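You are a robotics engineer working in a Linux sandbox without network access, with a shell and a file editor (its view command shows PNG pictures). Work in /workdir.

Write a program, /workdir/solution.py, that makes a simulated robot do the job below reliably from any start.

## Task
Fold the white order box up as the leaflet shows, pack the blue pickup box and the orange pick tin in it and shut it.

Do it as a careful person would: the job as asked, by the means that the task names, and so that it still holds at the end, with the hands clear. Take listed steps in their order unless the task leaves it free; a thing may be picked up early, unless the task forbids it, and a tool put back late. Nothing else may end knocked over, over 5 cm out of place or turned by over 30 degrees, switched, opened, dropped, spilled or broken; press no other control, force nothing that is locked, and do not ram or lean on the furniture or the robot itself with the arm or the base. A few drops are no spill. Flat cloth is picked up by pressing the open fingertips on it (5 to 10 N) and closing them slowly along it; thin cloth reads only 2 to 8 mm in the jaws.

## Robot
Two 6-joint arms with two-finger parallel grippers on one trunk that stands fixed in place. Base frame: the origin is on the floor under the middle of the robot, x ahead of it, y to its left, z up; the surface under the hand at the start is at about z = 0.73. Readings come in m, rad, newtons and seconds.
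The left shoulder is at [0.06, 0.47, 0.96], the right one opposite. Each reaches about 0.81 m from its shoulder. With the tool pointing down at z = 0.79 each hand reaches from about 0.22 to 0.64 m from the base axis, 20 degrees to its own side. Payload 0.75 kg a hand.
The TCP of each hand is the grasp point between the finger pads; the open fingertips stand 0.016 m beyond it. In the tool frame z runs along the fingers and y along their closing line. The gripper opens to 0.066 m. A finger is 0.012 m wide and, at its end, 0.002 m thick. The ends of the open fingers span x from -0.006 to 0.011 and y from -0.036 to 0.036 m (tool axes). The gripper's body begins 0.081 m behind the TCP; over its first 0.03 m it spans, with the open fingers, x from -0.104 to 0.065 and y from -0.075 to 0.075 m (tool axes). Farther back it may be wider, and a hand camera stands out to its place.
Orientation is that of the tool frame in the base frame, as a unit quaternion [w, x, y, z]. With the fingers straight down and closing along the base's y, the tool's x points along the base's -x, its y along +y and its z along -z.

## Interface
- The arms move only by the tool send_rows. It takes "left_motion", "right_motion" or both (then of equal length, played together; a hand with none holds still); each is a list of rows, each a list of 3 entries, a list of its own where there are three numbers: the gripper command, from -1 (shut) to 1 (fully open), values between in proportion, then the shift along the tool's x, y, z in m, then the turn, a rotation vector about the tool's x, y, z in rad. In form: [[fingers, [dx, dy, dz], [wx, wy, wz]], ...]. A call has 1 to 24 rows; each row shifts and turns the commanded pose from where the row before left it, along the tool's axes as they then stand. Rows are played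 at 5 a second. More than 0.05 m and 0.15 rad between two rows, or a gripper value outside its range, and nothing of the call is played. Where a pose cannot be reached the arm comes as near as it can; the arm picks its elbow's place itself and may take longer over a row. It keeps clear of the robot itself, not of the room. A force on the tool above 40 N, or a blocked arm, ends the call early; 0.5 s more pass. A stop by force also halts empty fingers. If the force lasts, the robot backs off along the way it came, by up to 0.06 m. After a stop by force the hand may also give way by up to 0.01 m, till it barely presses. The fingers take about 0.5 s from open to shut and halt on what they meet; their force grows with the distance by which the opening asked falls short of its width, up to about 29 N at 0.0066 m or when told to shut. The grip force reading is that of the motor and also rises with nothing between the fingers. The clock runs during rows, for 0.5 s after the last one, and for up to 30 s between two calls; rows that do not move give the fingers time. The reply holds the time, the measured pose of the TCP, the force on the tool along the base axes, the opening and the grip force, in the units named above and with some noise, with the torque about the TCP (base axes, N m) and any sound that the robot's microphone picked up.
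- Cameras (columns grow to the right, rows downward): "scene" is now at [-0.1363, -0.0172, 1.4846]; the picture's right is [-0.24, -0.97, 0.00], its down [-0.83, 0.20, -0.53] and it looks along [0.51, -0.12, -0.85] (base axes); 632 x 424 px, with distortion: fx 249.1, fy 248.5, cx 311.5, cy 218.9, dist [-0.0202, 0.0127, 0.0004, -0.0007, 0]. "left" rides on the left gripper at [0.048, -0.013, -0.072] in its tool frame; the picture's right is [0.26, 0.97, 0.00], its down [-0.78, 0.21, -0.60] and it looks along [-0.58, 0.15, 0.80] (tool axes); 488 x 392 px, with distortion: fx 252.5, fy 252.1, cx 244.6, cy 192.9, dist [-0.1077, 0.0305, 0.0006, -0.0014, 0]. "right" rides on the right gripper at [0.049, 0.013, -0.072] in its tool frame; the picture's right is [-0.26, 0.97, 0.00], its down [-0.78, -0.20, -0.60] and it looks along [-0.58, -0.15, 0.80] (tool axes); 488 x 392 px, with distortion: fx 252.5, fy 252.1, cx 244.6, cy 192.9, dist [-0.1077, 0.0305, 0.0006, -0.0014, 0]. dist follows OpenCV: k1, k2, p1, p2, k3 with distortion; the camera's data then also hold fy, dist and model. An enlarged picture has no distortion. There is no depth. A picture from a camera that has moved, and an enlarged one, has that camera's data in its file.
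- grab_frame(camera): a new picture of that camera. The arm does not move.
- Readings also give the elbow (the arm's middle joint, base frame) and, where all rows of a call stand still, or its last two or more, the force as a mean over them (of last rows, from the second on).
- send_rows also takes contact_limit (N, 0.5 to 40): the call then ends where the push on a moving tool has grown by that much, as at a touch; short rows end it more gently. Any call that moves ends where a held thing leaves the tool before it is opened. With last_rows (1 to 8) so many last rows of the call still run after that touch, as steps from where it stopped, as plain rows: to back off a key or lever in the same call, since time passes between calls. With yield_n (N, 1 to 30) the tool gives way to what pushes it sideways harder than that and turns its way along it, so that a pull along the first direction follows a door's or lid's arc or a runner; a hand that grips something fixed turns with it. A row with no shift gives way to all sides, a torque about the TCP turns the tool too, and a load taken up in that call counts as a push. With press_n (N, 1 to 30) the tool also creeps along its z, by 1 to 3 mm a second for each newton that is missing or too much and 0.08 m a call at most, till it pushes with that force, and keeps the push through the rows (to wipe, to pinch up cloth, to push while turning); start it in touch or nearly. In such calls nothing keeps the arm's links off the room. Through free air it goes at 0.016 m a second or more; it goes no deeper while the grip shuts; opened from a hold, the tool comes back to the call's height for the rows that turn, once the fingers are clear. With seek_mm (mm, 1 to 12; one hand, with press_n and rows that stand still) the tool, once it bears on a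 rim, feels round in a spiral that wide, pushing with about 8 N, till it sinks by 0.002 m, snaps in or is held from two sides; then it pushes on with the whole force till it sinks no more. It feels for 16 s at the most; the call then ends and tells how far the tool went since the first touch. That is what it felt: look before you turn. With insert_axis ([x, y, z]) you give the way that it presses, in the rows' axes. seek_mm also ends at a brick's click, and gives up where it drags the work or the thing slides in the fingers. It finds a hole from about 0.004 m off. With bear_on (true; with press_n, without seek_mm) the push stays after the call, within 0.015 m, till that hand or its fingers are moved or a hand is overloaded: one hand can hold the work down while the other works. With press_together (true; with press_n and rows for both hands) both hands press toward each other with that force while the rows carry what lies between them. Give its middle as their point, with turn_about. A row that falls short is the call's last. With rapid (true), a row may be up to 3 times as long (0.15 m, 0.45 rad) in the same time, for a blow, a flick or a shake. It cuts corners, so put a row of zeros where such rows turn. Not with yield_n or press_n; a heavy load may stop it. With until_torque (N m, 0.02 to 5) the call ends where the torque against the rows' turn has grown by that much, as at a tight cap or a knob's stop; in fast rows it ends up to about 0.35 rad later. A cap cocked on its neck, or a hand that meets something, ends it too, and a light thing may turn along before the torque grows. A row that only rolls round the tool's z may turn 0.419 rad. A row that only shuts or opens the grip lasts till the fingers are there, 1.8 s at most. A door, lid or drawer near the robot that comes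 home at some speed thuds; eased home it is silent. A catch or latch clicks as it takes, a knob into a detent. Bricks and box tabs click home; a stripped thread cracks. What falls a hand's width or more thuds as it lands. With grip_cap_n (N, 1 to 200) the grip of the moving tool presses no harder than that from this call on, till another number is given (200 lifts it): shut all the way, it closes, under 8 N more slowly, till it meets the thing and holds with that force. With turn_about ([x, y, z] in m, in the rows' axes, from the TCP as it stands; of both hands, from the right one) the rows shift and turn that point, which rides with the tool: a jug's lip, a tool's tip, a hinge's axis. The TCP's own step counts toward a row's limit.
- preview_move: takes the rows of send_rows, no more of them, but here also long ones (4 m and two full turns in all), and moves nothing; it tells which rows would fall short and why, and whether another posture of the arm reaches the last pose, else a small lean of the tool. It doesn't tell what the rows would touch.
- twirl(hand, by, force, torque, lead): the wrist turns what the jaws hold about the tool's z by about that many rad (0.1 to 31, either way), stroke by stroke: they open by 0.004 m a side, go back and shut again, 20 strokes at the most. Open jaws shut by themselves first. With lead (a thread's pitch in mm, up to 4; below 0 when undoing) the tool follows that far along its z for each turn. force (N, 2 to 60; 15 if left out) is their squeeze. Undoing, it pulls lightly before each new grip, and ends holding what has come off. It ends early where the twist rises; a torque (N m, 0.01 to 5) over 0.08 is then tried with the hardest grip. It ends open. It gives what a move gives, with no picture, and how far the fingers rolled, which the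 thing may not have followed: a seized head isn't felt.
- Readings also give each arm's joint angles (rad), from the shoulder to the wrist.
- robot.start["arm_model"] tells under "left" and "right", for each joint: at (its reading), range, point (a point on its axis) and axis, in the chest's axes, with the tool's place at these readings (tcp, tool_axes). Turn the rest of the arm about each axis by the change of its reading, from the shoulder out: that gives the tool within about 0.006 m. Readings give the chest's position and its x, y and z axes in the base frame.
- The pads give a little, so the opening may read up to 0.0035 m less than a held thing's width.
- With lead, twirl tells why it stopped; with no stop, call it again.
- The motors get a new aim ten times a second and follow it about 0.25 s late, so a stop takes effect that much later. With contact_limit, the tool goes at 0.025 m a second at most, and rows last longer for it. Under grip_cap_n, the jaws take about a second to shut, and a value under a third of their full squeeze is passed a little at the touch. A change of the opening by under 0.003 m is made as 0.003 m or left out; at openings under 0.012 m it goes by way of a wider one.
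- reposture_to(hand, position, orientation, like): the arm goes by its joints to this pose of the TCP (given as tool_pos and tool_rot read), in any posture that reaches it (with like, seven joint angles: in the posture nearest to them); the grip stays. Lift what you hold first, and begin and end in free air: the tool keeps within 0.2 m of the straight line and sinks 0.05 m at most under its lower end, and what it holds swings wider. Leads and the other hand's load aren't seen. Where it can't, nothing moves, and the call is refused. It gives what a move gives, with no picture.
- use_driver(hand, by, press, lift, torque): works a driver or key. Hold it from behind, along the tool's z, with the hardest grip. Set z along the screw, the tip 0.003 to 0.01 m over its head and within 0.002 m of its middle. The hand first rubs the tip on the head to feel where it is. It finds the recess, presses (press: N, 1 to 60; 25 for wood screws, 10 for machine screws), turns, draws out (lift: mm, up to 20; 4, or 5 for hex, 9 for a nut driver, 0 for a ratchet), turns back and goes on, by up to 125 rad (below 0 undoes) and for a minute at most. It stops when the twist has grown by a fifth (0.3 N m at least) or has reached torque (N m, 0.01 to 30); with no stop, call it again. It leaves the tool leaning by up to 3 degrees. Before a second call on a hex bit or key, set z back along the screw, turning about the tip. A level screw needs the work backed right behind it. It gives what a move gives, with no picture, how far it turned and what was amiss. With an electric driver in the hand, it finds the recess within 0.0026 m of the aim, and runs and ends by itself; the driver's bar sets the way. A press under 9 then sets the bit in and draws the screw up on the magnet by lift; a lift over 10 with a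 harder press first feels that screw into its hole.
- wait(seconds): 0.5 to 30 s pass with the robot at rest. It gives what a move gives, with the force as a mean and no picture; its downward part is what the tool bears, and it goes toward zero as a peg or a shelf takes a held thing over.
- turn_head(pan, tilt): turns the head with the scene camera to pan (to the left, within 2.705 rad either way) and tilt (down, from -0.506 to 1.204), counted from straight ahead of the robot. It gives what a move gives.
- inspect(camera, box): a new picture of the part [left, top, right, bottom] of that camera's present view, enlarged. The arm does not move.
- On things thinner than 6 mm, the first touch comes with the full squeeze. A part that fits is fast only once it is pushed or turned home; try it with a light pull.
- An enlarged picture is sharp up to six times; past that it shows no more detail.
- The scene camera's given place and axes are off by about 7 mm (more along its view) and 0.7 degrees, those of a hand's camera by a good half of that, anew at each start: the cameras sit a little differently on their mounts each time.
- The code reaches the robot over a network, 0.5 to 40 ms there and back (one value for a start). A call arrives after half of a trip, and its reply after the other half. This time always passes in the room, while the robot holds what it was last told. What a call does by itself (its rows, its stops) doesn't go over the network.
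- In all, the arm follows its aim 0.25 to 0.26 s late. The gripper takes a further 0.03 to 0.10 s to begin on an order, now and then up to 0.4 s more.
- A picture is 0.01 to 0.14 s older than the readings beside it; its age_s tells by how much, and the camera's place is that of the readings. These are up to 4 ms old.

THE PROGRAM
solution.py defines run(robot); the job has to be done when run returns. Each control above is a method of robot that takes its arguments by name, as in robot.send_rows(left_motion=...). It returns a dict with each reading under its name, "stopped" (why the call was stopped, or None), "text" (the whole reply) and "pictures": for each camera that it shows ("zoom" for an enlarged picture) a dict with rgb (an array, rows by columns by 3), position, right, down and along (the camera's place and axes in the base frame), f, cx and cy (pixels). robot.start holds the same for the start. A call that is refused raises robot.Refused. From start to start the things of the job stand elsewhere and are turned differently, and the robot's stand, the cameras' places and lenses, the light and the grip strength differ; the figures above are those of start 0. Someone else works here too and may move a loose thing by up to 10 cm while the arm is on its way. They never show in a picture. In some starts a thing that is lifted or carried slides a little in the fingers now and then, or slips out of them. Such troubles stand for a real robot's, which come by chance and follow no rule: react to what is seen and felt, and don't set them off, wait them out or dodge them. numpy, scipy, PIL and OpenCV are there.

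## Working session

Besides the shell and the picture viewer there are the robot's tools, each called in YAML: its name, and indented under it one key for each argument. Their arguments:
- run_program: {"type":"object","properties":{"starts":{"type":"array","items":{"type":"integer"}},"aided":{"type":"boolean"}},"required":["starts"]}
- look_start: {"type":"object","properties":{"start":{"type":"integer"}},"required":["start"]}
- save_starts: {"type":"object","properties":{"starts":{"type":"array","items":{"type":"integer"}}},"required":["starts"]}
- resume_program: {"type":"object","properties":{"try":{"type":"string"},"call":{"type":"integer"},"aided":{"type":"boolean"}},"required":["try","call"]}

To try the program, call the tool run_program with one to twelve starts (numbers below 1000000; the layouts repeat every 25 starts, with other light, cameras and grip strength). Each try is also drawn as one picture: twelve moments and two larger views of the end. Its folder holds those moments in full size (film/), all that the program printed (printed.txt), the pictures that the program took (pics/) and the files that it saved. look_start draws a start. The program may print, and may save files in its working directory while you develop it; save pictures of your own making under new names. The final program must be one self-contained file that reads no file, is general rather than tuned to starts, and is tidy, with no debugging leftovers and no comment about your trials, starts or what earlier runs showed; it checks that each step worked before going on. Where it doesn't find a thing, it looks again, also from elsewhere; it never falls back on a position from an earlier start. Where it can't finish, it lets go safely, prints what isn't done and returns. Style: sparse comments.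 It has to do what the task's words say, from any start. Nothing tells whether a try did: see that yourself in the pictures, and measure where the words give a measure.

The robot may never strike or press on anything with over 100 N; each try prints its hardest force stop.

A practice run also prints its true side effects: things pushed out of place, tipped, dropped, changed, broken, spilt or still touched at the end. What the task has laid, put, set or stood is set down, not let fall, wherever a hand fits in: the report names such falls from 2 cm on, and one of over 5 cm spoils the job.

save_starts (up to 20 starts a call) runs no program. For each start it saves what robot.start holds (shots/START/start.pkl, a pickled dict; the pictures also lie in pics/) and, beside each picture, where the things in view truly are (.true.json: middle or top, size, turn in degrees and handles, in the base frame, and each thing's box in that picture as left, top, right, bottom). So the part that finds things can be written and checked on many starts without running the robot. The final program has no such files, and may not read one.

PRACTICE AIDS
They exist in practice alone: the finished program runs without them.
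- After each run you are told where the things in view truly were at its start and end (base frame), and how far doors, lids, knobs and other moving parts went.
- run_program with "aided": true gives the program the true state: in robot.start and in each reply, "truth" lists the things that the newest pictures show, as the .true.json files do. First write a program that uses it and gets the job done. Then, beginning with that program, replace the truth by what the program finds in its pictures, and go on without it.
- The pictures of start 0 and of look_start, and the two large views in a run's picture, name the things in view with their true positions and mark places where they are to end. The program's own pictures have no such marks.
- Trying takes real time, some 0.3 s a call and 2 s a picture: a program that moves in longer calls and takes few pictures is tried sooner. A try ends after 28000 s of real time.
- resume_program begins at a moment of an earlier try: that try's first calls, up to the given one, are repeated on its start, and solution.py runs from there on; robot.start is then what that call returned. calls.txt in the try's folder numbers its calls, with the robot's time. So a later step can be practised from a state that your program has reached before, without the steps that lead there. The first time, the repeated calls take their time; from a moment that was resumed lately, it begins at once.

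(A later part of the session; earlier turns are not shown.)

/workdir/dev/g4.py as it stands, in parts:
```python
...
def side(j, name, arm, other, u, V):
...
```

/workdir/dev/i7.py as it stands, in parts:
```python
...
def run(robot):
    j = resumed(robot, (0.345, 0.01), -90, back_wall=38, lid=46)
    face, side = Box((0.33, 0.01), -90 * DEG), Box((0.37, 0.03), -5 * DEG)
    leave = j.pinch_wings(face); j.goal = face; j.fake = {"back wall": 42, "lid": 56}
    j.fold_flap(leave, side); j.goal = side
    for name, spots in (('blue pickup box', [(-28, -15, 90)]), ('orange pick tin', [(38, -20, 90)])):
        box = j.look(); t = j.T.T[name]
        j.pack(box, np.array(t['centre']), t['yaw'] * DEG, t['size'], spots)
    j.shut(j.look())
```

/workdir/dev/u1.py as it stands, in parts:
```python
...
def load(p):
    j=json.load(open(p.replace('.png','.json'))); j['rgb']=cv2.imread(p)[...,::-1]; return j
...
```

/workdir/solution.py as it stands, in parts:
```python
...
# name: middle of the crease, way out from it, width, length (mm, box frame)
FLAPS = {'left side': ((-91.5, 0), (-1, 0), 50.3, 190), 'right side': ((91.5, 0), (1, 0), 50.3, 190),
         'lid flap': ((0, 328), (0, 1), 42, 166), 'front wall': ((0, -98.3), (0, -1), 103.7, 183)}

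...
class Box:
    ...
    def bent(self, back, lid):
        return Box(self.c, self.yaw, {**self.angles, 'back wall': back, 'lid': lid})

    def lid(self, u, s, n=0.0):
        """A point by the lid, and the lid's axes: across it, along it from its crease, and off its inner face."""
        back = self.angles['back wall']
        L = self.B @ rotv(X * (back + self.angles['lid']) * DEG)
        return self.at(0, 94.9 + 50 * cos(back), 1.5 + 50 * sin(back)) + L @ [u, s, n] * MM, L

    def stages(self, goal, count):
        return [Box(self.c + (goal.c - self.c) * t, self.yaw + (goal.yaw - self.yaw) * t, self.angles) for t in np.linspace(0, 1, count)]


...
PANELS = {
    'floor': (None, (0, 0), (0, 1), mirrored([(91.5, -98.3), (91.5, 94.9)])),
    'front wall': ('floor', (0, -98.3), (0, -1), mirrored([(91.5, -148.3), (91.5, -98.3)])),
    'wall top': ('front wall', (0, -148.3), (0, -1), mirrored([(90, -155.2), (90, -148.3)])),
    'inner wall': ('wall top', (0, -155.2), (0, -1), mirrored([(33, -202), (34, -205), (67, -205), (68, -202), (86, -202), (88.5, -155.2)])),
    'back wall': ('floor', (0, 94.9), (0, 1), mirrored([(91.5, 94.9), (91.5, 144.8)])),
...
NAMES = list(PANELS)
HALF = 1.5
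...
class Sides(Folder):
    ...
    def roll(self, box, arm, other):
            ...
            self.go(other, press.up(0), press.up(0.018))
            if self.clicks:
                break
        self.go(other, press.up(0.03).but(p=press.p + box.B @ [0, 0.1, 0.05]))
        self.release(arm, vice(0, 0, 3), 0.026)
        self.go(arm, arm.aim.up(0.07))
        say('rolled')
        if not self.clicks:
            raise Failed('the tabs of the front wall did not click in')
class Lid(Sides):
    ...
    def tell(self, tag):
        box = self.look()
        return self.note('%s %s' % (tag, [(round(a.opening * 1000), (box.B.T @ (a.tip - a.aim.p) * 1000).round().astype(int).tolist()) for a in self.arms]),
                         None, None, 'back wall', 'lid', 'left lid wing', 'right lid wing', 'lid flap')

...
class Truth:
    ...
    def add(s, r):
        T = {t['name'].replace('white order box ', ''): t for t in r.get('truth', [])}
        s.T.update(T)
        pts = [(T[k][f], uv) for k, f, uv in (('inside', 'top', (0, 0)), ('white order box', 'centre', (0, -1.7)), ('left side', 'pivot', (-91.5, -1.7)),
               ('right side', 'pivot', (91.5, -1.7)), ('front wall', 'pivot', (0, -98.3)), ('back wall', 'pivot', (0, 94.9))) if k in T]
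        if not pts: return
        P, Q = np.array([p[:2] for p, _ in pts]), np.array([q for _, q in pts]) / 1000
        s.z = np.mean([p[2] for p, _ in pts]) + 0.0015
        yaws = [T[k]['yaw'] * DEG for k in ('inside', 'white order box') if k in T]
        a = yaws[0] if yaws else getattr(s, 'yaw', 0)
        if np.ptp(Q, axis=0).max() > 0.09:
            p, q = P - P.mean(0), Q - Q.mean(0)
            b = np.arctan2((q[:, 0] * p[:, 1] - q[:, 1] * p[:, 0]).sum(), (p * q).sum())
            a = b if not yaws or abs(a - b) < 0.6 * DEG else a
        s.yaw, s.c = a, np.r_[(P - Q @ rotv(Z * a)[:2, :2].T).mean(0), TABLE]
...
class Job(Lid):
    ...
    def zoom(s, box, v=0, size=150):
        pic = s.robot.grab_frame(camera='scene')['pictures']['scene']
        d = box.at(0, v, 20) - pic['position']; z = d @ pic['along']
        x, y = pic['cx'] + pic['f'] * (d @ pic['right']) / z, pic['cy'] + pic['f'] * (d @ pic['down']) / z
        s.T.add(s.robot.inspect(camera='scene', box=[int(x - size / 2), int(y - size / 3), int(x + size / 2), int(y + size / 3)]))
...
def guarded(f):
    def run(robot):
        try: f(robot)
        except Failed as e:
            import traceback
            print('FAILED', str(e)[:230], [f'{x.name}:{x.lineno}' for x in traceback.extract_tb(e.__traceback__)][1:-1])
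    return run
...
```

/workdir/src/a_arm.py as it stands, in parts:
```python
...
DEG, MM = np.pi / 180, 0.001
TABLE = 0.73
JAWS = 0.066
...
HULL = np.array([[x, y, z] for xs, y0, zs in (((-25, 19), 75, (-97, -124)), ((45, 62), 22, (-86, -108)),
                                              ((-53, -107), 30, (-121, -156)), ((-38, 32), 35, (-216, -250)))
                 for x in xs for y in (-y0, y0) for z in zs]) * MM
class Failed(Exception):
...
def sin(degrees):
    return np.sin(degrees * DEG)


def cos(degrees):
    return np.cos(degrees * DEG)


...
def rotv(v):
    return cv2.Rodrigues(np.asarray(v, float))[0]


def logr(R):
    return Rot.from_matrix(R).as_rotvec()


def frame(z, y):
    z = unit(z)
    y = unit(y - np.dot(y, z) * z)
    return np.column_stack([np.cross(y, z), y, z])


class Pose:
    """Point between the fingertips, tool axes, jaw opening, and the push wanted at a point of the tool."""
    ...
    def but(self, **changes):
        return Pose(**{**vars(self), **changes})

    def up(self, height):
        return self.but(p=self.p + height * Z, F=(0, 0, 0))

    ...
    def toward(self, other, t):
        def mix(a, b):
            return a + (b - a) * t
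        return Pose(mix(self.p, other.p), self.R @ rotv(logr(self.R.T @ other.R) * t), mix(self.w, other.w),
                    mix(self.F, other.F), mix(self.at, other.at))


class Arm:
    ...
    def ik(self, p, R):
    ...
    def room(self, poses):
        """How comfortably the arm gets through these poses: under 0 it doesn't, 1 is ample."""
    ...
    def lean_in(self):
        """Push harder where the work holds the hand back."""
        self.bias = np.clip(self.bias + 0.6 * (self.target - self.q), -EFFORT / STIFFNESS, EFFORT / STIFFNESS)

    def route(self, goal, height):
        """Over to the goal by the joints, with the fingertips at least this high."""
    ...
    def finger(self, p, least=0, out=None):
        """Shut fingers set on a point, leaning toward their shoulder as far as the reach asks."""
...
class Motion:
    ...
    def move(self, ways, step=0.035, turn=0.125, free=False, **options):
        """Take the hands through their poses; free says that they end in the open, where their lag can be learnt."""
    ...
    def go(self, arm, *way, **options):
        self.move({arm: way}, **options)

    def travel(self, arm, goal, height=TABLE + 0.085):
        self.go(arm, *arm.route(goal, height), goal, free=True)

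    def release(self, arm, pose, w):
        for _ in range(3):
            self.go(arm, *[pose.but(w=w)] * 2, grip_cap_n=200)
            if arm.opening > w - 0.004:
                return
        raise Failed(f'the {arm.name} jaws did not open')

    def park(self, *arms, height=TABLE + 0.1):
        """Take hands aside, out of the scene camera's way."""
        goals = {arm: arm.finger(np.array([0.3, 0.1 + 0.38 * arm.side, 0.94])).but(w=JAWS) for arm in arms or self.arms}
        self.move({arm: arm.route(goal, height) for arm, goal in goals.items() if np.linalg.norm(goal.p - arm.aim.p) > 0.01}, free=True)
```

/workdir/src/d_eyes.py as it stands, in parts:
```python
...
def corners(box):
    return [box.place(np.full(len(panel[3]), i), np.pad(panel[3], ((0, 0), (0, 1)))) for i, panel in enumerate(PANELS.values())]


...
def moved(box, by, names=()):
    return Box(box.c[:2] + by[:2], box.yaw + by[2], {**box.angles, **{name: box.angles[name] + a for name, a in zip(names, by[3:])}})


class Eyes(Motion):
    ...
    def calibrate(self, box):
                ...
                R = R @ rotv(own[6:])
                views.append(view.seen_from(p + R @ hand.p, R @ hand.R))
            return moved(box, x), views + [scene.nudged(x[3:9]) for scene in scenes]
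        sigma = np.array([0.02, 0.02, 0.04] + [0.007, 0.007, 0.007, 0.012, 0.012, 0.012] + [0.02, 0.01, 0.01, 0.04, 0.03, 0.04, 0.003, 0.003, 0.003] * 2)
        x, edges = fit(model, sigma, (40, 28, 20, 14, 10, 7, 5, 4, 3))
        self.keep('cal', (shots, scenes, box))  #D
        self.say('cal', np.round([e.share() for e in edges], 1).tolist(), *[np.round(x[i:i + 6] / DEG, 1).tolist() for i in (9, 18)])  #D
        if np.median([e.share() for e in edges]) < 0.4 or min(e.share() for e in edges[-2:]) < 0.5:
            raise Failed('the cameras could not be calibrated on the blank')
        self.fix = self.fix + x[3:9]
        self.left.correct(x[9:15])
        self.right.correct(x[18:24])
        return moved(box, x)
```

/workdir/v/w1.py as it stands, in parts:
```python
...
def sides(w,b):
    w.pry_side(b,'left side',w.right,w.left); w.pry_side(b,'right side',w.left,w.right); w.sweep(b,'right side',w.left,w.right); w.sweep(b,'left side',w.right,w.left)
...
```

```bash
cd /workdir; cat > src/e_tray.py <<'E'
SIDE = {-1: 'left', 1: 'right'}
END = {-1: 'front', 1: 'back'}


def moment(angle, rest):
    """What a crease of 190 mm takes to hold at this angle (N mm)."""
    return 230 * np.clip((angle - rest) / (rest * 2 / 3 + 13.5), 0, 1)


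class Crease:
    """A crease that lies on the table, and a hand set to it that leans toward its shoulder."""

    def __init__(self, box, name, arm, along, lean):
        _, (u, v), out, _ = PANELS[name]
        self.name, self.lean, self.width = name, lean, 50.3
        self.n = box.B @ np.array([*out, 0.0])
        self.a = np.cross(Z, self.n)
        self.flip = np.sign(self.a @ (arm.shoulder - box.at(u, v)))
        self.a *= self.flip
        self.o = box.at(u, v) + self.a * along * MM

    def tip(self, out, z, w, push=(0, 0), tilt=12, lean=None):
        """The outer fingertip so far outside the crease and above the table; a tilt raises the inner one."""
        lean = self.lean if lean is None else lean
        across = cos(tilt) * self.n - sin(tilt) * Z
        back = cos(lean) * (cos(tilt) * Z + sin(tilt) * self.n) + sin(lean) * self.a
        p = self.o + (self.n * out + Z * (z + 5 * sin(lean))) * MM - across * w / 2
        return Pose(p, frame(-back, self.flip * across), w, push[0] * self.n + push[1] * Z, self.flip * Y * w / 2)

    def bend(self, angle, depth, w, rest, squeeze=0.0):
        """The finger holds the flap at this angle, its tip so far past the flap's edge."""
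        along, normal = np.array([cos(angle), sin(angle)]), np.array([-sin(angle), cos(angle)])
        slope = min(17, 90 - angle)
        tip = self.width * along - HALF * normal + [0, HALF] - depth * np.array([sin(slope), cos(slope)])
        push = moment(angle, rest) / (self.width - depth * (slope < 17)) * normal - squeeze * along
        return self.tip(tip[0], max(tip[1], 0), w, push)

    def anchor(self, arm):
        """Take the crease's place from where the fingertip has met the work."""
        self.o = self.o + arm.tip + arm.R @ arm.aim.at - arm.aim.p - arm.aim.R @ arm.aim.at

    def felt(self, arm):  #D
        d = (arm.tip + arm.R @ (self.flip * Y) * arm.opening / 2 - self.o) / MM  #D
        return np.round([d @ self.n, d[2] - 5 * sin(self.lean)]).astype(int).tolist()  #D


class Tray(Eyes):
    """Steps 2 to 5 of the leaflet."""

    def shift(self, goal, spots):
        """Slide the box to the goal under two fingers."""
        ways = {}
        for arm, choice in zip(self.arms, spots):
            tracks = [[arm.finger(b.at(u, v, 3)) for b in self.box.stages(goal, 4)] for u, v in choice]
            ways[arm] = max(tracks, key=lambda way: min(arm.room(way), 0.3))
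        self.move({arm: arm.route(way[0].up(0.015), TABLE + 0.1) for arm, way in ways.items()}, free=True)
        self.move({arm: [way[0]] + [p.but(F=-9 * Z) for p in way + way[-1:] * 2] + [way[-1], way[-1].up(0.015)]
                   for arm, way in ways.items()}, step=0.012)
        self.move({arm: [way[-1].up(0.08)] for arm, way in ways.items()})
        self.box = Box(goal.c, goal.yaw, self.box.angles)

    def hold(self, arm, p, press=17, lean=22, out=None):
        """The pose in which shut fingers press on a point."""
        pose = arm.finger(p, lean, out).but(F=-press * Z)
        return max((pose.but(R=pose.R @ rotv(Z * roll * DEG)) for roll in (0, 30, -30, 60, -60)), key=lambda pose: min(arm.room([pose]), 0.9))

    def against(self, arm, way, other, hold):
        """Move one hand while the other holds the work against its push."""
        self.move({arm: way, other: [hold.but(F=hold.F - 0.6 * p.F * [1, 1, 0]) for p in way]})

    def engage(self, arm, c, w, other, hold, push):
        """Pin the blank with one hand; slide a fingertip of the other along the table to the flap's edge."""
        rest = self.box.angles[c.name]
        edge, away = c.width * (cos(rest) - 0.3 * sin(rest)), c.width + 10
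        self.move({arm: arm.route(c.tip(away, 30, w), TABLE + 0.09), other: other.route(hold.up(0.03), TABLE + 0.09)}, free=True)
        self.move({arm: [c.tip(away, 12, w)], other: [hold.up(0.012)]}, free=True, step=0.008)
        self.move({arm: [c.tip(away, 0, w), c.tip(away, 0, w, (0, -5))], other: [hold.up(0), hold]}, step=0.005)
        self.against(arm, [c.tip(edge + 5, 0, w, (-3, -4)), c.tip(edge, 0, w, (-6, -4)), c.tip(edge, 0, w, (-push, -4))], other, hold)
        self.say('engaged', round(edge), c.felt(arm))  #D
        c.anchor(arm)
        return edge

    def hands(self, s):
        """The hand that folds this side, and the one that holds."""
        return (self.left, self.right) if s > 0 else (self.right, self.left)

    def pry(self, s):
        """Break in the crease of one side: that side is pinned, and the blank is lifted by its other edge."""
        arm, other = self.hands(-s)
        c, hold, w = Crease(self.box, SIDE[-s] + ' side', arm, 0, 22), self.hold(other, self.box.at(120 * s, 0, 3)), 0.05
        push = 10 if self.box.angles[c.name] < 4 else 6
        span = 183 + self.engage(arm, c, w, other, hold, push)
        need = 270 / span

        def lift(t):
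            return c.tip(span * cos(t) - 183, span * sin(t), w, (-push * cos(t) - need * sin(t), need * cos(t) - push * sin(t)))
        self.against(arm, [lift(t) for t in (1.5, 4, 7, 11, 16, 21, 26, 31, 36, 37)], other, hold)
        self.say('pried', SIDE[s] + ' side')  #D
        self.against(arm, [lift(t) for t in (30, 22, 14, 8, 4)] + [c.tip(c.width, 15, w), c.tip(c.width + 15, 15, w)], other, hold)
        self.move({arm: [arm.aim.up(0.06)], other: [hold.up(0), hold.up(0.08)]})

    def sweep(self, s, top=142):
        """Fold a side in, far enough over for it to spring back upright."""
        arm, other = self.hands(s)
        c, w, rest = Crease(self.box, SIDE[s] + ' side', arm, 20, 30), 0.036, self.box.angles[SIDE[s] + ' side']
        hold = self.hold(other, self.box.at(-40 * s, 60 * other.side, 3), 17, 28, -other.side * self.box.B @ Y)
        self.engage(arm, c, w, other, hold, 7)
        for pair in np.reshape(np.r_[rest + 6, rest + 14, np.linspace(rest + 24, top, 11), top], (-1, 2)):
            self.against(arm, [c.bend(t, min(15, c.width * sin(rest) + 0.3 * (t - rest)), w, rest, 8 * cos(min(1.2 * t, 90))) for t in pair], other, hold)
            arm.lean_in()
        self.say('swept', c.name)  #D
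        arm.bias = np.zeros(6)
        self.against(arm, [c.bend(t, 15, w, 75) for t in np.linspace(top - 10, 68, 5)] + [c.tip(26, 70, w)], other, hold)
        self.move({arm: [arm.aim.up(0.02)], other: [hold.up(0), hold.up(0.09)]})

    def round_ear(self, s, e, lean, top=162):
        """One finger takes an ear round by its free end, then the jaws pinch it toward its side."""
        def pose(angle, push=1.3):
            late = np.clip(angle / 90, 0, 1)
            r = (56 - 0.33 * lean) * (1 - late) + 38 * late
            w = min(60, 2 * r * sin(angle) - 8) if angle > 90 else np.clip(1.2 * angle, 0, 60)
            p = self.box.at(s * (99.5 - r * sin(angle) + w / 2), -1.8 + e * (93.2 + r * cos(angle)), 27)
            R = frame([0, -e * sin(lean), -cos(lean)], X * e)
            return Pose(p, self.box.B @ R, w * MM, self.box.B @ [-s * cos(angle), -e * sin(angle), 0] * push * (angle < 140))
        return ([pose(-36, 0)] + [pose(t) for t in (-10, 5, 20, 35, 50, 50, 65, 80, 95, 110, 125, 140, 152, top, top, top, top)]
                + [pose(t, 0) for t in (140, 115, 90, 65)])

    def ears(self, e, sides):
        """Fold in the ears of these sides at the back (e = 1) or the front."""
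        arm, other = self.hands(e)
        hold = self.hold(other, self.box.at(8, -75 if e > 0 else 62, 3), 15, 32, self.box.B @ Y * e)
        for s in sides:
            way = max((self.round_ear(s, e, lean) for lean in (30, 20, 10, 38, 45)), key=lambda way: min(arm.room(way), 0.3))
            if s == sides[0]:
                self.move({arm: arm.route(way[0].up(0.045), TABLE + 0.09), other: other.route(hold.up(0.012), TABLE + 0.09)}, free=True)
                self.move({arm: way[:1], other: [hold.up(0), hold]}, step=0.015)
            else:
                self.go(arm, *arm.route(way[0], TABLE + 0.085))
            self.go(arm, *way[:-4])
            self.say('round', f'{SIDE[s]} {END[e]} ear')  #D
            self.go(arm, *way[-4:], way[-1].up(0.06))
        self.go(other, hold.up(0), hold.up(0.09))

    def astride(self, s, v):
        """Shut jaws at the foot of a side wall, leaning so that they hold it upright."""
        return Pose(self.box.at(s * 92.5, v, 9), self.box.B @ frame([s * sin(9), -sin(30), -cos(30)], X), 0.0)

    def pinch(self, arm, take):
        self.go(arm, *[take.but(w=w).up(w / 8) for w in (0.054, 0.054, 0.04, 0.02, 0, 0, 0, 0, 0, 0, 0)], grip_cap_n=14, step=0.02)

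    def unpinch(self, arm, take):
        self.go(arm, take, *[take.but(w=w).up(h) for w, h in ((0, 0), (0.012, 0.001), (0.014, 0.002), (0.02, 0.012), (0.034, 0.025))],
                take.but(w=0.04).up(0.08), step=0.02)

    def tip_tray(self):
        """Break in the front crease: the front wall is pinned and the tray is tipped by its near side, pinched upright."""
        box, arm, other = self.box, self.left, self.right
        hold = self.hold(other, box.at(0, -120, 3), 17, 34, box.B @ Y)
        take, hinge = self.astride(-1, 28), box.at(0, -98.3, HALF)

        def tipped(angle):
            Q = rotv(box.B @ X * angle * DEG)
            return Pose(hinge + Q @ (take.p - hinge), Q @ take.R, 0.0, Q @ Z * 2.2 * (angle > 0))
        self.move({arm: arm.route(take.but(w=0.054).up(0.065), TABLE + 0.09), other: other.route(hold.up(0.012), TABLE + 0.09)}, free=True)
        self.go(other, hold.up(0), hold)
        self.pinch(arm, take)
        self.go(arm, *[tipped(t) for t in np.linspace(5, 40, 8)], tipped(40))
        self.say('tipped', 'left side', 'front wall')  #D
        self.go(arm, *[tipped(t) for t in np.linspace(34, 0, 6)], take, take.up(-0.003).but(F=-15 * Z))
        self.go(other, hold.up(0), hold.up(0.06))

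    def roll(self):
        """Stand the front wall up and roll its inner wall over the ears, till its tabs click into the floor."""
        box, arm, other = self.box, self.right, self.left
        c, near, far = Crease(box, 'front wall', arm, 25, 20), self.astride(-1, 28), self.astride(1, 15)
        names = 'front wall', 'wall top', 'inner wall'  #D

        def lead(out, z, tilt, w, push=(0, 0)):
            """The leading fingertip at this place; the other trails it."""
            pose = c.tip(out + w * cos(tilt), z - w * sin(tilt), w * MM, push, tilt, 22 * (1 - tilt / 45))
            return pose.but(at=-pose.at)

        def under(angle, r):
            return lead(r * cos(angle), r * sin(angle) + HALF, 45, 0, (-2.8 * sin(angle), 2.8 * cos(angle)))

        def over(angle, r, tilt, w):
            return lead(-3 - 4 * min(angle / 135, 1) - r * sin(angle) + 2 * cos(angle), 53 + r * cos(angle) + 2 * sin(angle), tilt, w,
                        (-7 * max(cos(angle), 0), -7 * sin(angle)))

        def vice(w, tilt):
            return lead(0, 0, tilt, w).but(p=lead(-max(w, 10) / 2 + 2, 3, 0, 0).p)
        self.travel(arm, lead(122, 16, 45, 0), TABLE + 0.09)
        hold = other.aim
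        self.against(arm, [lead(out, 7, 45, 0) for out in (122, 108, 96)], other, hold)
        self.against(arm, [under(t, r) for t, r in ((12, 93), (20, 90), (30, 86), (45, 84), (60, 84), (75, 84), (90, 84))], other, hold)
        self.against(arm, [over(10, 33, 45, 20), over(25, 34, 45, 42), over(40, 35, 45, 56), over(55, 35, 42, 58), over(76, 35, 33, 56)], other, hold)
        self.say('over', *names)  #D
        self.unpinch(other, near)
        self.travel(other, far.but(w=0.054).up(0.07))
        self.pinch(other, far)
        self.go(other, far.up(-0.003).but(F=-8 * Z))
        self.go(arm, over(85, 35, 28, 52), over(92, 35, 24, 49), over(105, 35, 17, 46), over(120, 36, 9, 42))
        self.go(arm, over(135, 40, 0, 40), over(146, 47, -4, 36), over(152, 53, -5, 33), *[lead(-29, 3, -5, 33)] * 2, grip_cap_n=200)
        self.say('down', *names, 'left front ear', 'right front ear')  #D
        self.clicks = 0
        self.go(arm, *[vice(w, tilt) for w, tilt in ((26, -5), (20, -3), (14, -1), (7, 1), (0, 3), (0, 5), (0, 5))])
        for _ in range(4):
            if arm.opening > 0.0105:
                self.go(arm, *[vice(0, tilt) for tilt in (0, -5, -5, 0, 6, 6)])
        self.say('vice', *names)  #D
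        self.unpinch(other, far)
        self.go(arm, *[vice(0, 0)] * 3, grip_cap_n=10)
        first = arm.tip
        for attempt, v in enumerate((-91, -91, -87, -95, -89)):
            if self.clicks:
                break
            press = self.hold(other, box.at(70, v, 52) + (arm.tip - first) * [1, 1, 0], 16 + 3 * attempt, 35, box.B @ [-sin(12), -cos(12), 0])
            self.travel(other, press.up(0.018), TABLE + (0.07 if attempt else 0.085))
            self.go(other, press.up(0), press, press, step=0.007)
            self.say('press', self.clicks, *names)  #D
            if not self.clicks:
                self.release(arm, vice(0, 0), 0.014)
                self.go(arm, *[vice(0, 0)] * 6, grip_cap_n=10)
            self.go(other, press.up(0), press.up(0.018))
        self.go(other, other.aim.but(p=box.at(70, 10, 105)))
        self.release(arm, vice(0, 0), 0.026)
        self.go(arm, arm.aim.up(0.07))


E
cat > src/f_lid.py <<'E'
class Lid(Tray):
    """Steps 6 to 8 of the leaflet."""

    def on_flap(self, box, flap, w=0.0, r=12):
        """Jaws on the faces of the lid's flap, leaning toward the left arm."""
        way = np.array([0, cos(flap), sin(flap)])
        p, L = box.lid(*([0, 183.2, 0] + r * way))
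        return Pose(p, L @ frame(sin(25) * X - cos(25) * way, np.cross(way, X)), w)

    def on_front(self, box, tilt=0, w=0.0):
        """Jaws on the faces of the front wall, with the tray tipped on that wall's foot."""
        Q, foot = rotv(box.B @ X * tilt * DEG), box.at(0, -100)
        return Pose(foot + Q @ (box.at(-40, -95, 24) - foot), Q @ frame(box.B @ [sin(25), 0, -cos(25)], box.B @ Y), w)

    def carry(self, box, goal, flap, r):
        """Swing the box round by its flap."""
        arm = self.left
        self.go(arm, *[self.on_flap(b, flap, r=r) for b in box.stages(goal, 16)], free=True)
        self.box = Box(goal.c, goal.yaw, box.angles).but({'lid flap': flap})
        off = (goal.c - self.look('back wall', 'lid').c) @ goal.B @ X * goal.B @ X
        self.go(arm, *[arm.aim.but(p=arm.aim.p + off)] * 2)
        self.box = moved(self.box, off)

    def raise_lid(self, goal):
        """Stand the back wall and the lid up, and turn the box to the goal by the flap."""
        box, arm, other = self.box, self.left, self.right
        names = 'back wall', 'lid', 'lid flap'  #D

        def at(back, lid, flap=0, r=12):
            return self.on_flap(box.bent(back, lid), flap, r=r)
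        take, hold = at(10, 0).but(p=box.at(0, 327, 84), w=JAWS), self.on_front(box)
        self.move({arm: arm.route(take.back(0.06), TABLE + 0.09), other: other.route(hold.but(w=0.045).up(0.05), TABLE + 0.085)}, free=True)
        self.go(other, hold.but(w=0.045), free=True, step=0.015)
        self.go(other, *[hold.but(w=w) for w in (0.03, 0.015, 0, 0)], grip_cap_n=200)
        self.go(other, *[self.on_front(box, t) for t in (3, 6, 10, 14, 14)])
        take = take.but(p=take.p + (other.tip - other.aim.p) @ box.B @ Y * box.B @ Y)
        self.go(arm, take, *[take.but(w=w) for w in (0.04, 0.02, 0, 0)], step=0.02)
        self.say('gripped', *names)  #D
        self.move({arm: [take.but(w=0).toward(at(13, 7), t) for t in (0.25, 0.5, 0.75, 1, 1)], other: [self.on_front(box, t) for t in (10, 6, 3, 0, -2)]})
        box = Box(box.at(0, (other.tip - other.aim.p) @ box.B @ Y / MM), box.yaw, box.angles)
        self.go(arm, *[at(t, 7 + (t - 13) / 7, 0, 12 + t / 4.5) for t in range(20, 93, 8)], at(92, 25, 0, 32))
        self.say('A', *names)  #D
        self.go(arm, *[at(92 - 50 * t, 25 + 65 * t, -20 * t, 32 - 10 * t) for t in np.linspace(0.15, 1, 7)], free=True)
        self.say('B', *names)  #D
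        self.go(arm, at(44, 68, 0, 20), at(44, 53, 0, 20), free=True)
        self.go(other, hold)
        self.release(other, hold, 0.03)
        self.go(other, *[pose.but(w=0.03) for pose in (hold.up(0.04), other.finger(box.at(0, -200, 80), 26), other.finger(np.array([0.33, -0.3, 0.87])))])
        self.carry(box.bent(44, 53), goal, 0, 20)

    def on_wing(self, box, s, angle, w=0.0):
        """Jaws on the faces of a wing, from its upper end."""
        way = np.array([s * cos(angle), 0, sin(angle)])
        p, L = box.lid(*([87.3 * s, 140, 0] + 17 * way))
        return Pose(p, L @ frame(-cos(62) * way - sin(62) * Y, np.cross(way, Y)), w)

    def round_wing(self, box, s, u, n, w, tilt, push=0):
        """Jaws across the lid's edge, with the finger behind the lid so far out from the wing's crease and off the lid."""
        across, way = np.array([s * sin(tilt), 0, cos(tilt)]), np.array([s * cos(tilt), 0, -sin(tilt)])
        p, L = box.lid(*([(87.3 + u) * s, 110, n] + across * w / 2))
        return Pose(p, L @ frame(-cos(20) * way - sin(20) * Y, s * across), w * MM, -s * push * L @ X)

    def both(self, way, **options):
        self.move({arm: way(-arm.side) for arm in self.arms}, **options)

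    def roll_wings(self):
        """Roll the wings in by their faces."""
        left, right = self.arms
        box = self.look('back wall', 'lid')
        names = 'back wall', 'lid', 'left lid wing', 'right lid wing'  #D
        self.go(right, *right.route(self.on_wing(box, 1, 0, JAWS).back(0.05).up(0.02), TABLE + 0.2))
        for arm in (right, left):
            wide = self.on_wing(box, -arm.side, 0, JAWS)
            if arm is left:
                self.release(left, left.aim, 0.04)
                self.go(left, left.aim.back(0.052), wide.back(0.1))
            self.go(arm, wide.back(0.045), free=True)
            self.go(arm, wide, *[wide.but(w=w) for w in (0.04, 0.02, 0, 0)], step=0.02)
        self.say('taken', *names)  #D
        for a, b in itertools.pairwise(((0, 0), (60, 60), (142, 45), (70, 70), (60, 142), (68, 68))):
            self.both(lambda s: [self.on_wing(box, s, t) for t in np.linspace(a[s > 0], b[s > 0], 10)])
        self.say('rolled', *names)  #D
        box = box.bent(box.angles['back wall'] - 3, box.angles['lid'] - 6)
        self.both(lambda s: [self.on_wing(box, s, 68, w).back(d) for w, d in ((0, 0), (0.02, 0), (0.03, 0), (0.03, 0), (0.03, 0.045))])
        self.box = box.but({'left lid wing': 68, 'right lid wing': 68})

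    def pinch_wings(self, goal):
        """Pinch the wings flat on the lid, so that they spring back square."""
        box = self.look('back wall', 'lid', 'left lid wing', 'right lid wing')
        names = 'back wall', 'lid', 'left lid wing', 'right lid wing'  #D

        def at(*more):
            return self.round_wing(box, *more)
        self.both(lambda s: [at(s, 35, -28, 66, 25).up(0.07), at(s, 15, -28, 66, 25)], free=True)
        self.both(lambda s: [at(s, -10, n, w, 25) for n, w in ((-28, 66), (-10, 54), (5, 44), (12, 40))], step=0.015)
        self.both(lambda s: [at(s, u, 12, w, t, 6) for u, w, t in ((-12, 36, 17), (-14, 33, 8), (-18, 30, 0), (-23, 26, 0))])
        self.both(lambda s: [at(s, -25, 12, w, 0, f) for w, f in ((20, 5), (12, 4), (0, 2), (0, 0), (0, 0), (0, 0))])
        self.say('pinched', *names)  #D
        box = goal.bent(42, 56)
        self.both(lambda s: [at(s, -22, -2, 0, 0)] * 2, step=0.015)
        self.box = Box(goal.c, goal.yaw, self.box.angles).bent(42, 56).but({'left lid wing': 98, 'right lid wing': 172})
        return lambda s: [at(s, u, n, w, 0) for u, n, w in ((-22, -3, 20), (-20, -3, 34), (-10, -3, 36), (5, -7, 40), (40, -12, 45))]

    def fold_flap(self, leave, goal):
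        """Fold the flap in while the other hand holds the lid, and turn the box to the goal by it."""
        left, right = self.arms
        self.go(left, *leave(-1))
        box = self.look('back wall', 'lid', 'left lid wing')
        wide = self.on_flap(box, 0, JAWS)
        self.go(left, left.aim.up(0.1), *left.route(wide.back(0.05), wide.back(0.05).p[2])[1:], free=True)
        self.go(left, wide, *[wide.but(w=w) for w in (0.04, 0.02, 0, 0)], step=0.02)
        self.go(left, *[self.on_flap(box, t) for t in np.linspace(10, 115, 10)])
        self.say('folded', 'back wall', 'lid', 'lid flap')  #D
        self.go(left, *[self.on_flap(box, t) for t in np.linspace(105, 55, 5)])
        self.go(right, *leave(1), right.finger(np.array([0.33, -0.3, 0.9])))
        self.box = box.but({'right lid wing': 98, 'lid flap': 55})
        box = self.look('back wall', 'lid', 'right lid wing').bent(38, 46)
        self.go(left, self.on_flap(box, 58))
        self.carry(box, goal, 58, 12)
        self.release(left, left.aim, 0.04)
        out = left.aim.back(0.04)
        self.go(left, out, out.but(p=out.p + goal.B @ [-0.13, 0, 0]), left.finger(np.array([0.3, 0.36, 0.95])))

    def shut(self):
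        """One hand brings the lid down and backs the box; the other tucks the flap in."""
        box, left, right = self.box, self.left, self.right
        stop = right.finger(box.at(0, -104, 28), 50, box.B @ Y)
        names = 'back wall', 'lid', 'left lid wing', 'right lid wing', 'lid flap'  #D

        def behind(v, push=0):
            across = box.B @ [0, -sin(48), cos(48)]
            return Pose(box.at(0, v, 32) + across * JAWS / 2, frame(box.B @ [0, -cos(48), -sin(48)], -across), JAWS, -push * box.B @ Y, Y * JAWS / 2)

        def tuck(gape, s, tilt, push=0, press=0):
            """One fingertip on the lid, so far from its crease; the other hangs over the flap."""
            p, L = box.bent(88, 92 - gape).lid(0, s, -HALF)
            across = L @ [0, cos(tilt), sin(tilt)]
            return Pose(p + across * JAWS / 2, frame(L @ [0, -sin(tilt), cos(tilt)], across), JAWS, -push * L @ Y - press * Z)
        self.move({left: left.route(behind(260), TABLE + 0.09), right: right.route(stop.back(0.015), TABLE + 0.09)}, free=True)
        self.go(right, stop, step=0.008)
        self.against(left, [behind(v, 0 if v > 190 else 4) for v in (220, 195, 180, 165, 150, 135, 120, 110, 102, 97, 97)], right, stop)
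        self.say('lowered', *names)  #D
        over = tuck(32, 155, 32)
        self.go(right, stop.back(0.05), tuck(32, 240, 38).up(0.02), tuck(32, 200, 34).up(0.04), over.up(0.04), over.up(0.018), free=True)
        self.go(right, over, tuck(22, 155, 22), step=0.012)
        for way in ([(21, 140, 20, 1), (20, 132, 18, 4), (19, 124, 17, 7)], [(18, 118, 16, 8), (17, 117, 16, 8)],
                    [(gape, 117, 16, 8, 2) for gape in (14, 12, 10)],
                    [(10, 121, 16, 3, 2), (10, 127, 16, 0, 2), (10, 134, 16, -1.5, 2), (10, 140, 16, -1.5, 2)], [(9, 140, 8, -1, 2), (7, 140, 0, 0, 3)]):
            self.move({right: [tuck(*step) for step in way], left: [behind(97 + 4 * (step[3] < 1), max(step[3], 0)) for step in way]})
            self.say('tuck', way[-1][0], *names)  #D
        self.go(left, behind(150).up(0.06))
        self.go(right, tuck(3, 140, -4, 0, 4), tuck(0, 140, -7, 0, 6), *[tuck(0, 140, -7, 0, 16)] * 2)
        self.go(right, tuck(0, 140, -7), tuck(0, 140, -7).up(0.08))


E
cat > src/g_job.py <<'E'
# name: size (m), where it goes in the tray (mm)
GOODS = {'blue pickup box': ((0.1, 0.052, 0.021), (-28, -15)), 'orange pick tin': ((0.059, 0.041, 0.017), (38, -20))}
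BLANK_SPOTS = [(0, 230), (30, 170), (40, 120)], [(0, -170), (-40, -170), (0, -125)]


class Job(Lid):
    def pack(self, name, centre, yaw):
        arm, box, grips = self.right, self.box, []
        size, (u, v) = GOODS[name]
        for lean, flip, again in itertools.product((0, 10, -10, 20, -20, 30, -30), (0, 180), (90, 270)):
            hand = frame([sin(lean), 0, -cos(lean)], Y)
            take = Pose(centre + Z * (0.006 - size[2] / 2), rotv(Z * (yaw + flip * DEG)) @ hand)
            put = Pose(box.at(u, v, 9), box.B @ rotv(Z * again * DEG) @ hand, 0.0)
            way = [take.up(0.11).toward(put.up(0.11), t) for t in np.linspace(0, 1, 8)]
            swing = np.linalg.norm(logr(take.R.T @ put.R))
            grips.append((min(arm.room([take, *way, put]), 0.4) - 0.002 * abs(lean) - 0.03 * swing, take, put))
        _, take, put = max(grips, key=lambda grip: grip[0])
        self.travel(arm, take.up(0.05), TABLE + 0.1)
        self.go(arm, take, free=True, step=0.015)
        self.go(arm, *[take.but(w=0)] * 8, grip_cap_n=12)
        self.say('held', arm.squeeze)  #D
        self.go(arm, take.but(w=0).up(0.08), put.up(0.085), put.up(0.02), free=True)
        self.go(arm, put.up(-0.002), put.up(-0.002), step=0.006)
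        self.release(arm, put, size[1] + 0.012)
        self.go(arm, arm.aim.up(0.09))

    def clear(self):
        """Let go of everything and lift the hands."""
        for arm in self.arms:
            arm.bias = np.zeros(6)
        here = {arm: Pose(arm.tip, arm.R, min(JAWS, arm.opening + 0.016)) for arm in self.arms}
        self.move({arm: [pose] * 4 for arm, pose in here.items()}, grip_cap_n=200)
        self.move({arm: [pose.back(0.03).up(0.01), pose.back(0.04).up(0.06)] for arm, pose in here.items() if pose.p[2] < 1.0})

    def attempt(self, step, *more):
        try:
            step(*more)
        except Failed as trouble:
            print('starting over:', str(trouble)[:160])
            self.trace(trouble)  #D
            self.clear()
        self.park()

    def bring(self, goal, spots):
        for _ in range(4):
            off = np.abs(np.r_[(self.box.c - goal.c)[:2], self.box.yaw - goal.yaw])
            if (off < [0.009, 0.015, 3.5 * DEG]).all():
                return
            self.attempt(self.shift, goal, spots)
            self.look()
        raise Failed('the box could not be slid into reach')

    def until(self, names, least, expected, step, *more, place=None):
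        """Do a step till its creases are seen to stand at the least angle."""
        for _ in range(3):
            if place:
                self.bring(*place)
            self.attempt(step, *more)
            self.box = self.box.but(dict.fromkeys(names, expected))
            if min(self.look(*names).angles[name] for name in names) >= least:
                return
        raise Failed('not folded: ' + ', '.join(names))

    def work(self):
        self.park()
        self.box = self.find_blank()
        place = Box((0.435, 0.12), 13 * DEG), BLANK_SPOTS
        self.bring(*place)
        self.box = self.calibrate(self.box)
        self.look()
        for s in (1, -1):
            self.until([SIDE[s] + ' side'], 4.5, 8, self.pry, s, place=place)
        for s in (1, -1):
            self.until([SIDE[s] + ' side'], 60, 72, self.sweep, s, place=place)
        place = Box((0.397, 0.09), -2 * DEG), ([(0, 200)], [(0, -175)])
        for e in (1, -1):
            self.until([f'{SIDE[s]} {END[e]} ear' for s in (1, -1)], 78, 88, self.ears, e, (1, -1), place=place)
        self.bring(*place)
        self.tip_tray()
        self.roll()
        self.park()
        self.box = self.box.but({'front wall': 89.5, 'wall top': 81, 'inner wall': 98, 'left side': 86, 'right side': 86})
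        self.look('front wall', 'wall top', 'inner wall')
        if not self.clicks:
            raise Failed('the tabs of the front wall did not click in')
        face = Box((0.33, 0.01), -90 * DEG)
        self.raise_lid(face)
        self.roll_wings()
        self.fold_flap(self.pinch_wings(face), Box((0.37, 0.05), -5 * DEG))
        self.park()
        self.look('back wall', 'lid', 'left lid wing', 'right lid wing', 'lid flap')
        for name in GOODS:
            self.pack(name, *self.find(name))
            self.park()
            self.look()
        self.shut()
        self.park()
        self.box = self.box.bent(88, 93).but({'lid flap': 86})
        self.look('back wall', 'lid', 'left lid wing', 'right lid wing', 'lid flap')


def run(robot):
    job = Job(robot)
    try:
        job.work()
    except Failed as trouble:
        print('Not done:', str(trouble)[:200])
        job.trace(trouble)  #D
        job.look()  #D
        job.clear()
    job.save()  #D
E
cat > dev/aid.py <<'E'


import pickle, time, traceback
np.set_printoptions(precision=3, suppress=True, linewidth=200)
USE_TRUTH = True
class Truth:
    def __init__(s, start):
        s.T = {}; s.fresh = set(); s.yaw = 0; s.c = None; s.add(start)
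    def add(s, r):
        if 'truth' not in r: return
        T = {t['name'].replace('white order box ', ''): t for t in r['truth']}
        s.T.update(T); s.fresh = set(T)
        pts = [(T[k][f], uv) for k, f, uv in (('inside', 'top', (0, 0)), ('white order box', 'centre', (0, -1.7)), ('left side', 'pivot', (-91.5, -1.7)),
               ('right side', 'pivot', (91.5, -1.7)), ('front wall', 'pivot', (0, -98.3)), ('back wall', 'pivot', (0, 94.9))) if k in T]
        if not pts: return
        P, Q = np.array([p[:2] for p, _ in pts]), np.array([q for _, q in pts]) / 1000
        s.z = np.mean([p[2] for p, _ in pts]) + 0.0015
        yaws = [T[k]['yaw'] * DEG for k in ('inside', 'white order box') if k in T]
        a = yaws[0] if yaws else s.yaw
        if np.ptp(Q, axis=0).max() > 0.09:
            p, q = P - P.mean(0), Q - Q.mean(0)
            b = np.arctan2((q[:, 0] * p[:, 1] - q[:, 1] * p[:, 0]).sum(), (p * q).sum())
            a = b if not yaws or abs(a - b) < 0.6 * DEG else a
        s.yaw, s.c = a, np.r_[(P - Q @ rotv(Z * a)[:2, :2].T).mean(0), TABLE]
    def box(s):
        return Box(s.c, s.yaw, {k: v['now'] for k, v in s.T.items() if 'now' in v})
class Spy:
    def __init__(s, robot, T): s.robot, s.T, s.start, s.Refused, s.calls, s.time = robot, T, robot.start, robot.Refused, 0, 0
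    def __getattr__(s, k):
        def f(**kw):
            r = getattr(s.robot, k)(**kw); s.T.add(r); s.calls += 1; s.time = r.get('time_s', s.time)
            for l in r.get('text', '').splitlines():
                if 'heard' in l: print('  ', l[:80])
            return r
        return f
SHORT = {n: ''.join(w[0] for w in n.split()).upper() for n in NAMES}
Plain = Job
class Job(Plain):
    def __init__(s, robot):
        s.T = Truth(robot.start); s.log = []; s.mock = type(robot).__name__ == 'Mock'; s.line = ''
        super().__init__(Spy(robot, s.T))
    def keep(s, tag, data): s.log.append((tag, data, s.T.box() if s.T.c is not None else None, set(s.T.fresh), dict(s.T.T)))
    def say(s, tag, *things):
        names = [t for t in things if isinstance(t, str) and t in PANELS]
        if names and s.T.c is not None: s.robot.grab_frame(camera='scene')
        t = [(f"{SHORT[t]}{s.T.T[t]['now']:.0f}" if t in s.T.fresh else '?') if isinstance(t, str) and t in PANELS else t for t in things]
        print(f' {tag}', *t, 'w%.0f/%.0f' % (s.left.opening * 1000, s.right.opening * 1000), end=';')
    def trace(s, e): print('  at', [f'{x.name}:{x.lineno}' for x in traceback.extract_tb(e.__traceback__)][1:-1])
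    def state(s):
        return dict(box=vars(s.box), fix=s.fix, arms=[(a.offset, a.trim) for a in s.arms])
    def save(s):
        def plain(x):
            if isinstance(x, View): return dict(kind='view', K=x.K, p=x.p, R=x.R, rgb=x.rgb, hidden=x.hidden)
            if isinstance(x, Box): return dict(kind='box', c=x.c, yaw=x.yaw, angles=x.angles)
            if isinstance(x, Arm): return x.name
            return type(x)(map(plain, x)) if isinstance(x, (list, tuple)) else x
        pickle.dump(plain(s.log), open('log.pkl', 'wb'))
    def find_blank(s):
        if s.mock: return s.T.box()
        b = super().find_blank(); s.show('found', b, ()); return b
    def calibrate(s, box):
        if s.mock: return box
        b = super().calibrate(box); s.show('calibrated', b, ()); return b
    def show(s, tag, b, names):
        t = s.T.box() if s.T.c is not None else None
        text = f"\n[{s.robot.calls} {s.robot.time:.0f}s] {tag} {b.c[0]*1000:.0f} {b.c[1]*1000:.0f} {b.yaw/DEG:.1f} " + ' '.join(f'{SHORT[n]}{b.angles[n]:.0f}' for n in names)
        if t and b is not t and (np.abs(b.c - t.c).max() > 1e-9):
            text += f" err {(b.c[0]-t.c[0])*1000:.0f} {(b.c[1]-t.c[1])*1000:.0f} {(b.yaw-t.yaw)/DEG:.1f} " + ' '.join(f'{SHORT[n]}{b.angles[n]-t.angles[n]:+.0f}' for n in NAMES if n in s.T.fresh and abs(b.angles[n] - t.angles[n]) > (3 if n in names else 8))
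        print(text, end=';')
    def look(s, *names):
        if s.mock: return s.box
        if USE_TRUTH:
            view = s.zoom(np.vstack(corners(s.box))); s.keep('look', (view, s.box, names, s.state()['arms'], s.robot.calls)); s.box = s.T.box()
        else:
            was = s.box; super().look(*names); s.keep('look', (s.view, was, names, s.state()['arms'], s.robot.calls))
        s.show('look', s.box, names); return s.box
    def find(s, name):
        if not s.mock:
            view = s.zoom(np.array([s.T.T[n]['centre'] for n in GOODS]), 0.1); s.keep('goods', (view, name))
        t = s.T.T[name]; return np.array(t['centre']), t['yaw'] * DEG
E
cat > mk.sh <<'E'
if [ "$1" = final ]; then cat src/*.py | grep -v '#D$' > solution.py; else cat src/*.py dev/aid.py "$@" > solution.py; fi
E
cat > mock.py <<'E'
import sys,pickle,json,runpy,copy,numpy as np,types,traceback
lib=types.SimpleNamespace(**runpy.run_path('src/a_arm.py'))
SEEN=set()
def where(): return [f'{f.name}:{f.lineno}' for f in traceback.extract_stack() if 'solution' in f.filename and f.name not in('move','go','against','run','travel','play','f','attempt','until','work')]
DENSE=np.array([[x,y,z] for xs,y0,zs in (((-22,0,22),75,(-97,-124)),((48,65),22,(-86,-108)),((-50,-77,-104),30,(-121,-156)),((-35,0,35),35,(-150,-183,-216,-250)),((-15,15),20,(-40,)),((0,),2,(0,))) for x in xs for y in np.linspace(-y0,y0,2+y0//20) for z in zs])/1000
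class Mock:
    class Refused(Exception): pass
    def __init__(s,n):
        s.start=pickle.load(open(f'shots/{n}/start.pkl','rb')); T={}
        for c in ['scene','left','right']:
            for x in json.load(open(f'shots/{n}/pics/000_{c}.true.json'))['things']: T[x['name']]=x
        s.start['truth']=list(T.values()); s.r=copy.deepcopy(s.start); s.A={h:lib.Arm(h,s.start) for h in('left','right')}; s.n=0
        for a in s.A.values(): a.c=(a.command.p,a.R)
    def send_rows(s,**kw):
        s.n+=1
        for i in range(max(len(v) for k,v in kw.items() if 'motion' in k)):
            for h,a in s.A.items():
                if h+'_motion' not in kw: continue
                p,R=a.c; g,d,w=kw[h+'_motion'][i]
                if np.linalg.norm(d)>0.05 or np.linalg.norm(w)>0.15: print('\nTOOFAR',h,s.n,np.round(d,3),np.round(w,3))
                p=p+R@d; R=R@lib.rotv(w); s.r[h+'_opening']=(g+1)*0.033
                P=lib.Pose(p+R@lib.TIP,R); q,re=a.ik(P.p,P.R)
                if (a.room([P])<-0.15 and (re>0.6 or q[1]>1.2 or q[4]<0.15 or re<0.59)) and (h,s.n) not in SEEN:
                    SEEN.add((h,s.n)); hull=P.p+lib.HULL@P.R.T
                    print('\nUNREACH',h,s.n,where(),p.round(3),'reach %.3f plate %.3f'%(re,np.maximum(hull[:,0]-0.205,hull[:,2]-0.84).min()),q.round(1))
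                a.c=(p,R); s.r[h+'_tool_pos']=list(p); s.r[h+'_tool_rot']=list(np.roll(lib.Rot.from_matrix(R).as_quat(),1))
            A,B=[a.c[0]+(DENSE+[0,0,0.016])@a.c[1].T for a in s.A.values()]
            gap=np.linalg.norm(A[:,None]-B[None],axis=2).min()
            if gap<0.03 and ('g',s.n) not in SEEN: SEEN.add(('g',s.n)); print('\nUNR HANDS',s.n,where(),round(gap,3))
        return dict(s.r, text="heard: click")
    def preview_move(s,**kw): return {"text":"ok"}
    def __getattr__(s,k):
        def f(**kw):
            r=copy.copy(s.r); r['pictures']=dict(r['pictures'],zoom=r['pictures']['scene']); return r
        return f
run=runpy.run_path('solution.py')['run']
for n in eval(sys.argv[1]) if not sys.argv[1].isdigit() else [int(sys.argv[1])]:
    print('\nUNR == start',n); SEEN.clear(); run(Mock(n))
E
python --version; sh mk.sh; python mock.py 10 2>&1 | cut -c1-200 | grep -E "UNR|TOO|Err|FAIL|line|Not done"; rm -f log.pkl
```

```text
Python 3.13.15
UNR == start 10
UNR HANDS 93 ['roll:822'] 0.029
UNR HANDS 109 ['raise_lid:889'] 0.022
UNR HANDS 110 ['raise_lid:891'] 0.028
UNR HANDS 126 ['roll_wings:929', 'both:912'] 0.028
UNR HANDS 127 ['roll_wings:929', 'both:912'] 0.029
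UNR HANDS 128 ['roll_wings:929', 'both:912'] 0.028
UNR HANDS 169 ['shut:997'] 0.025
```

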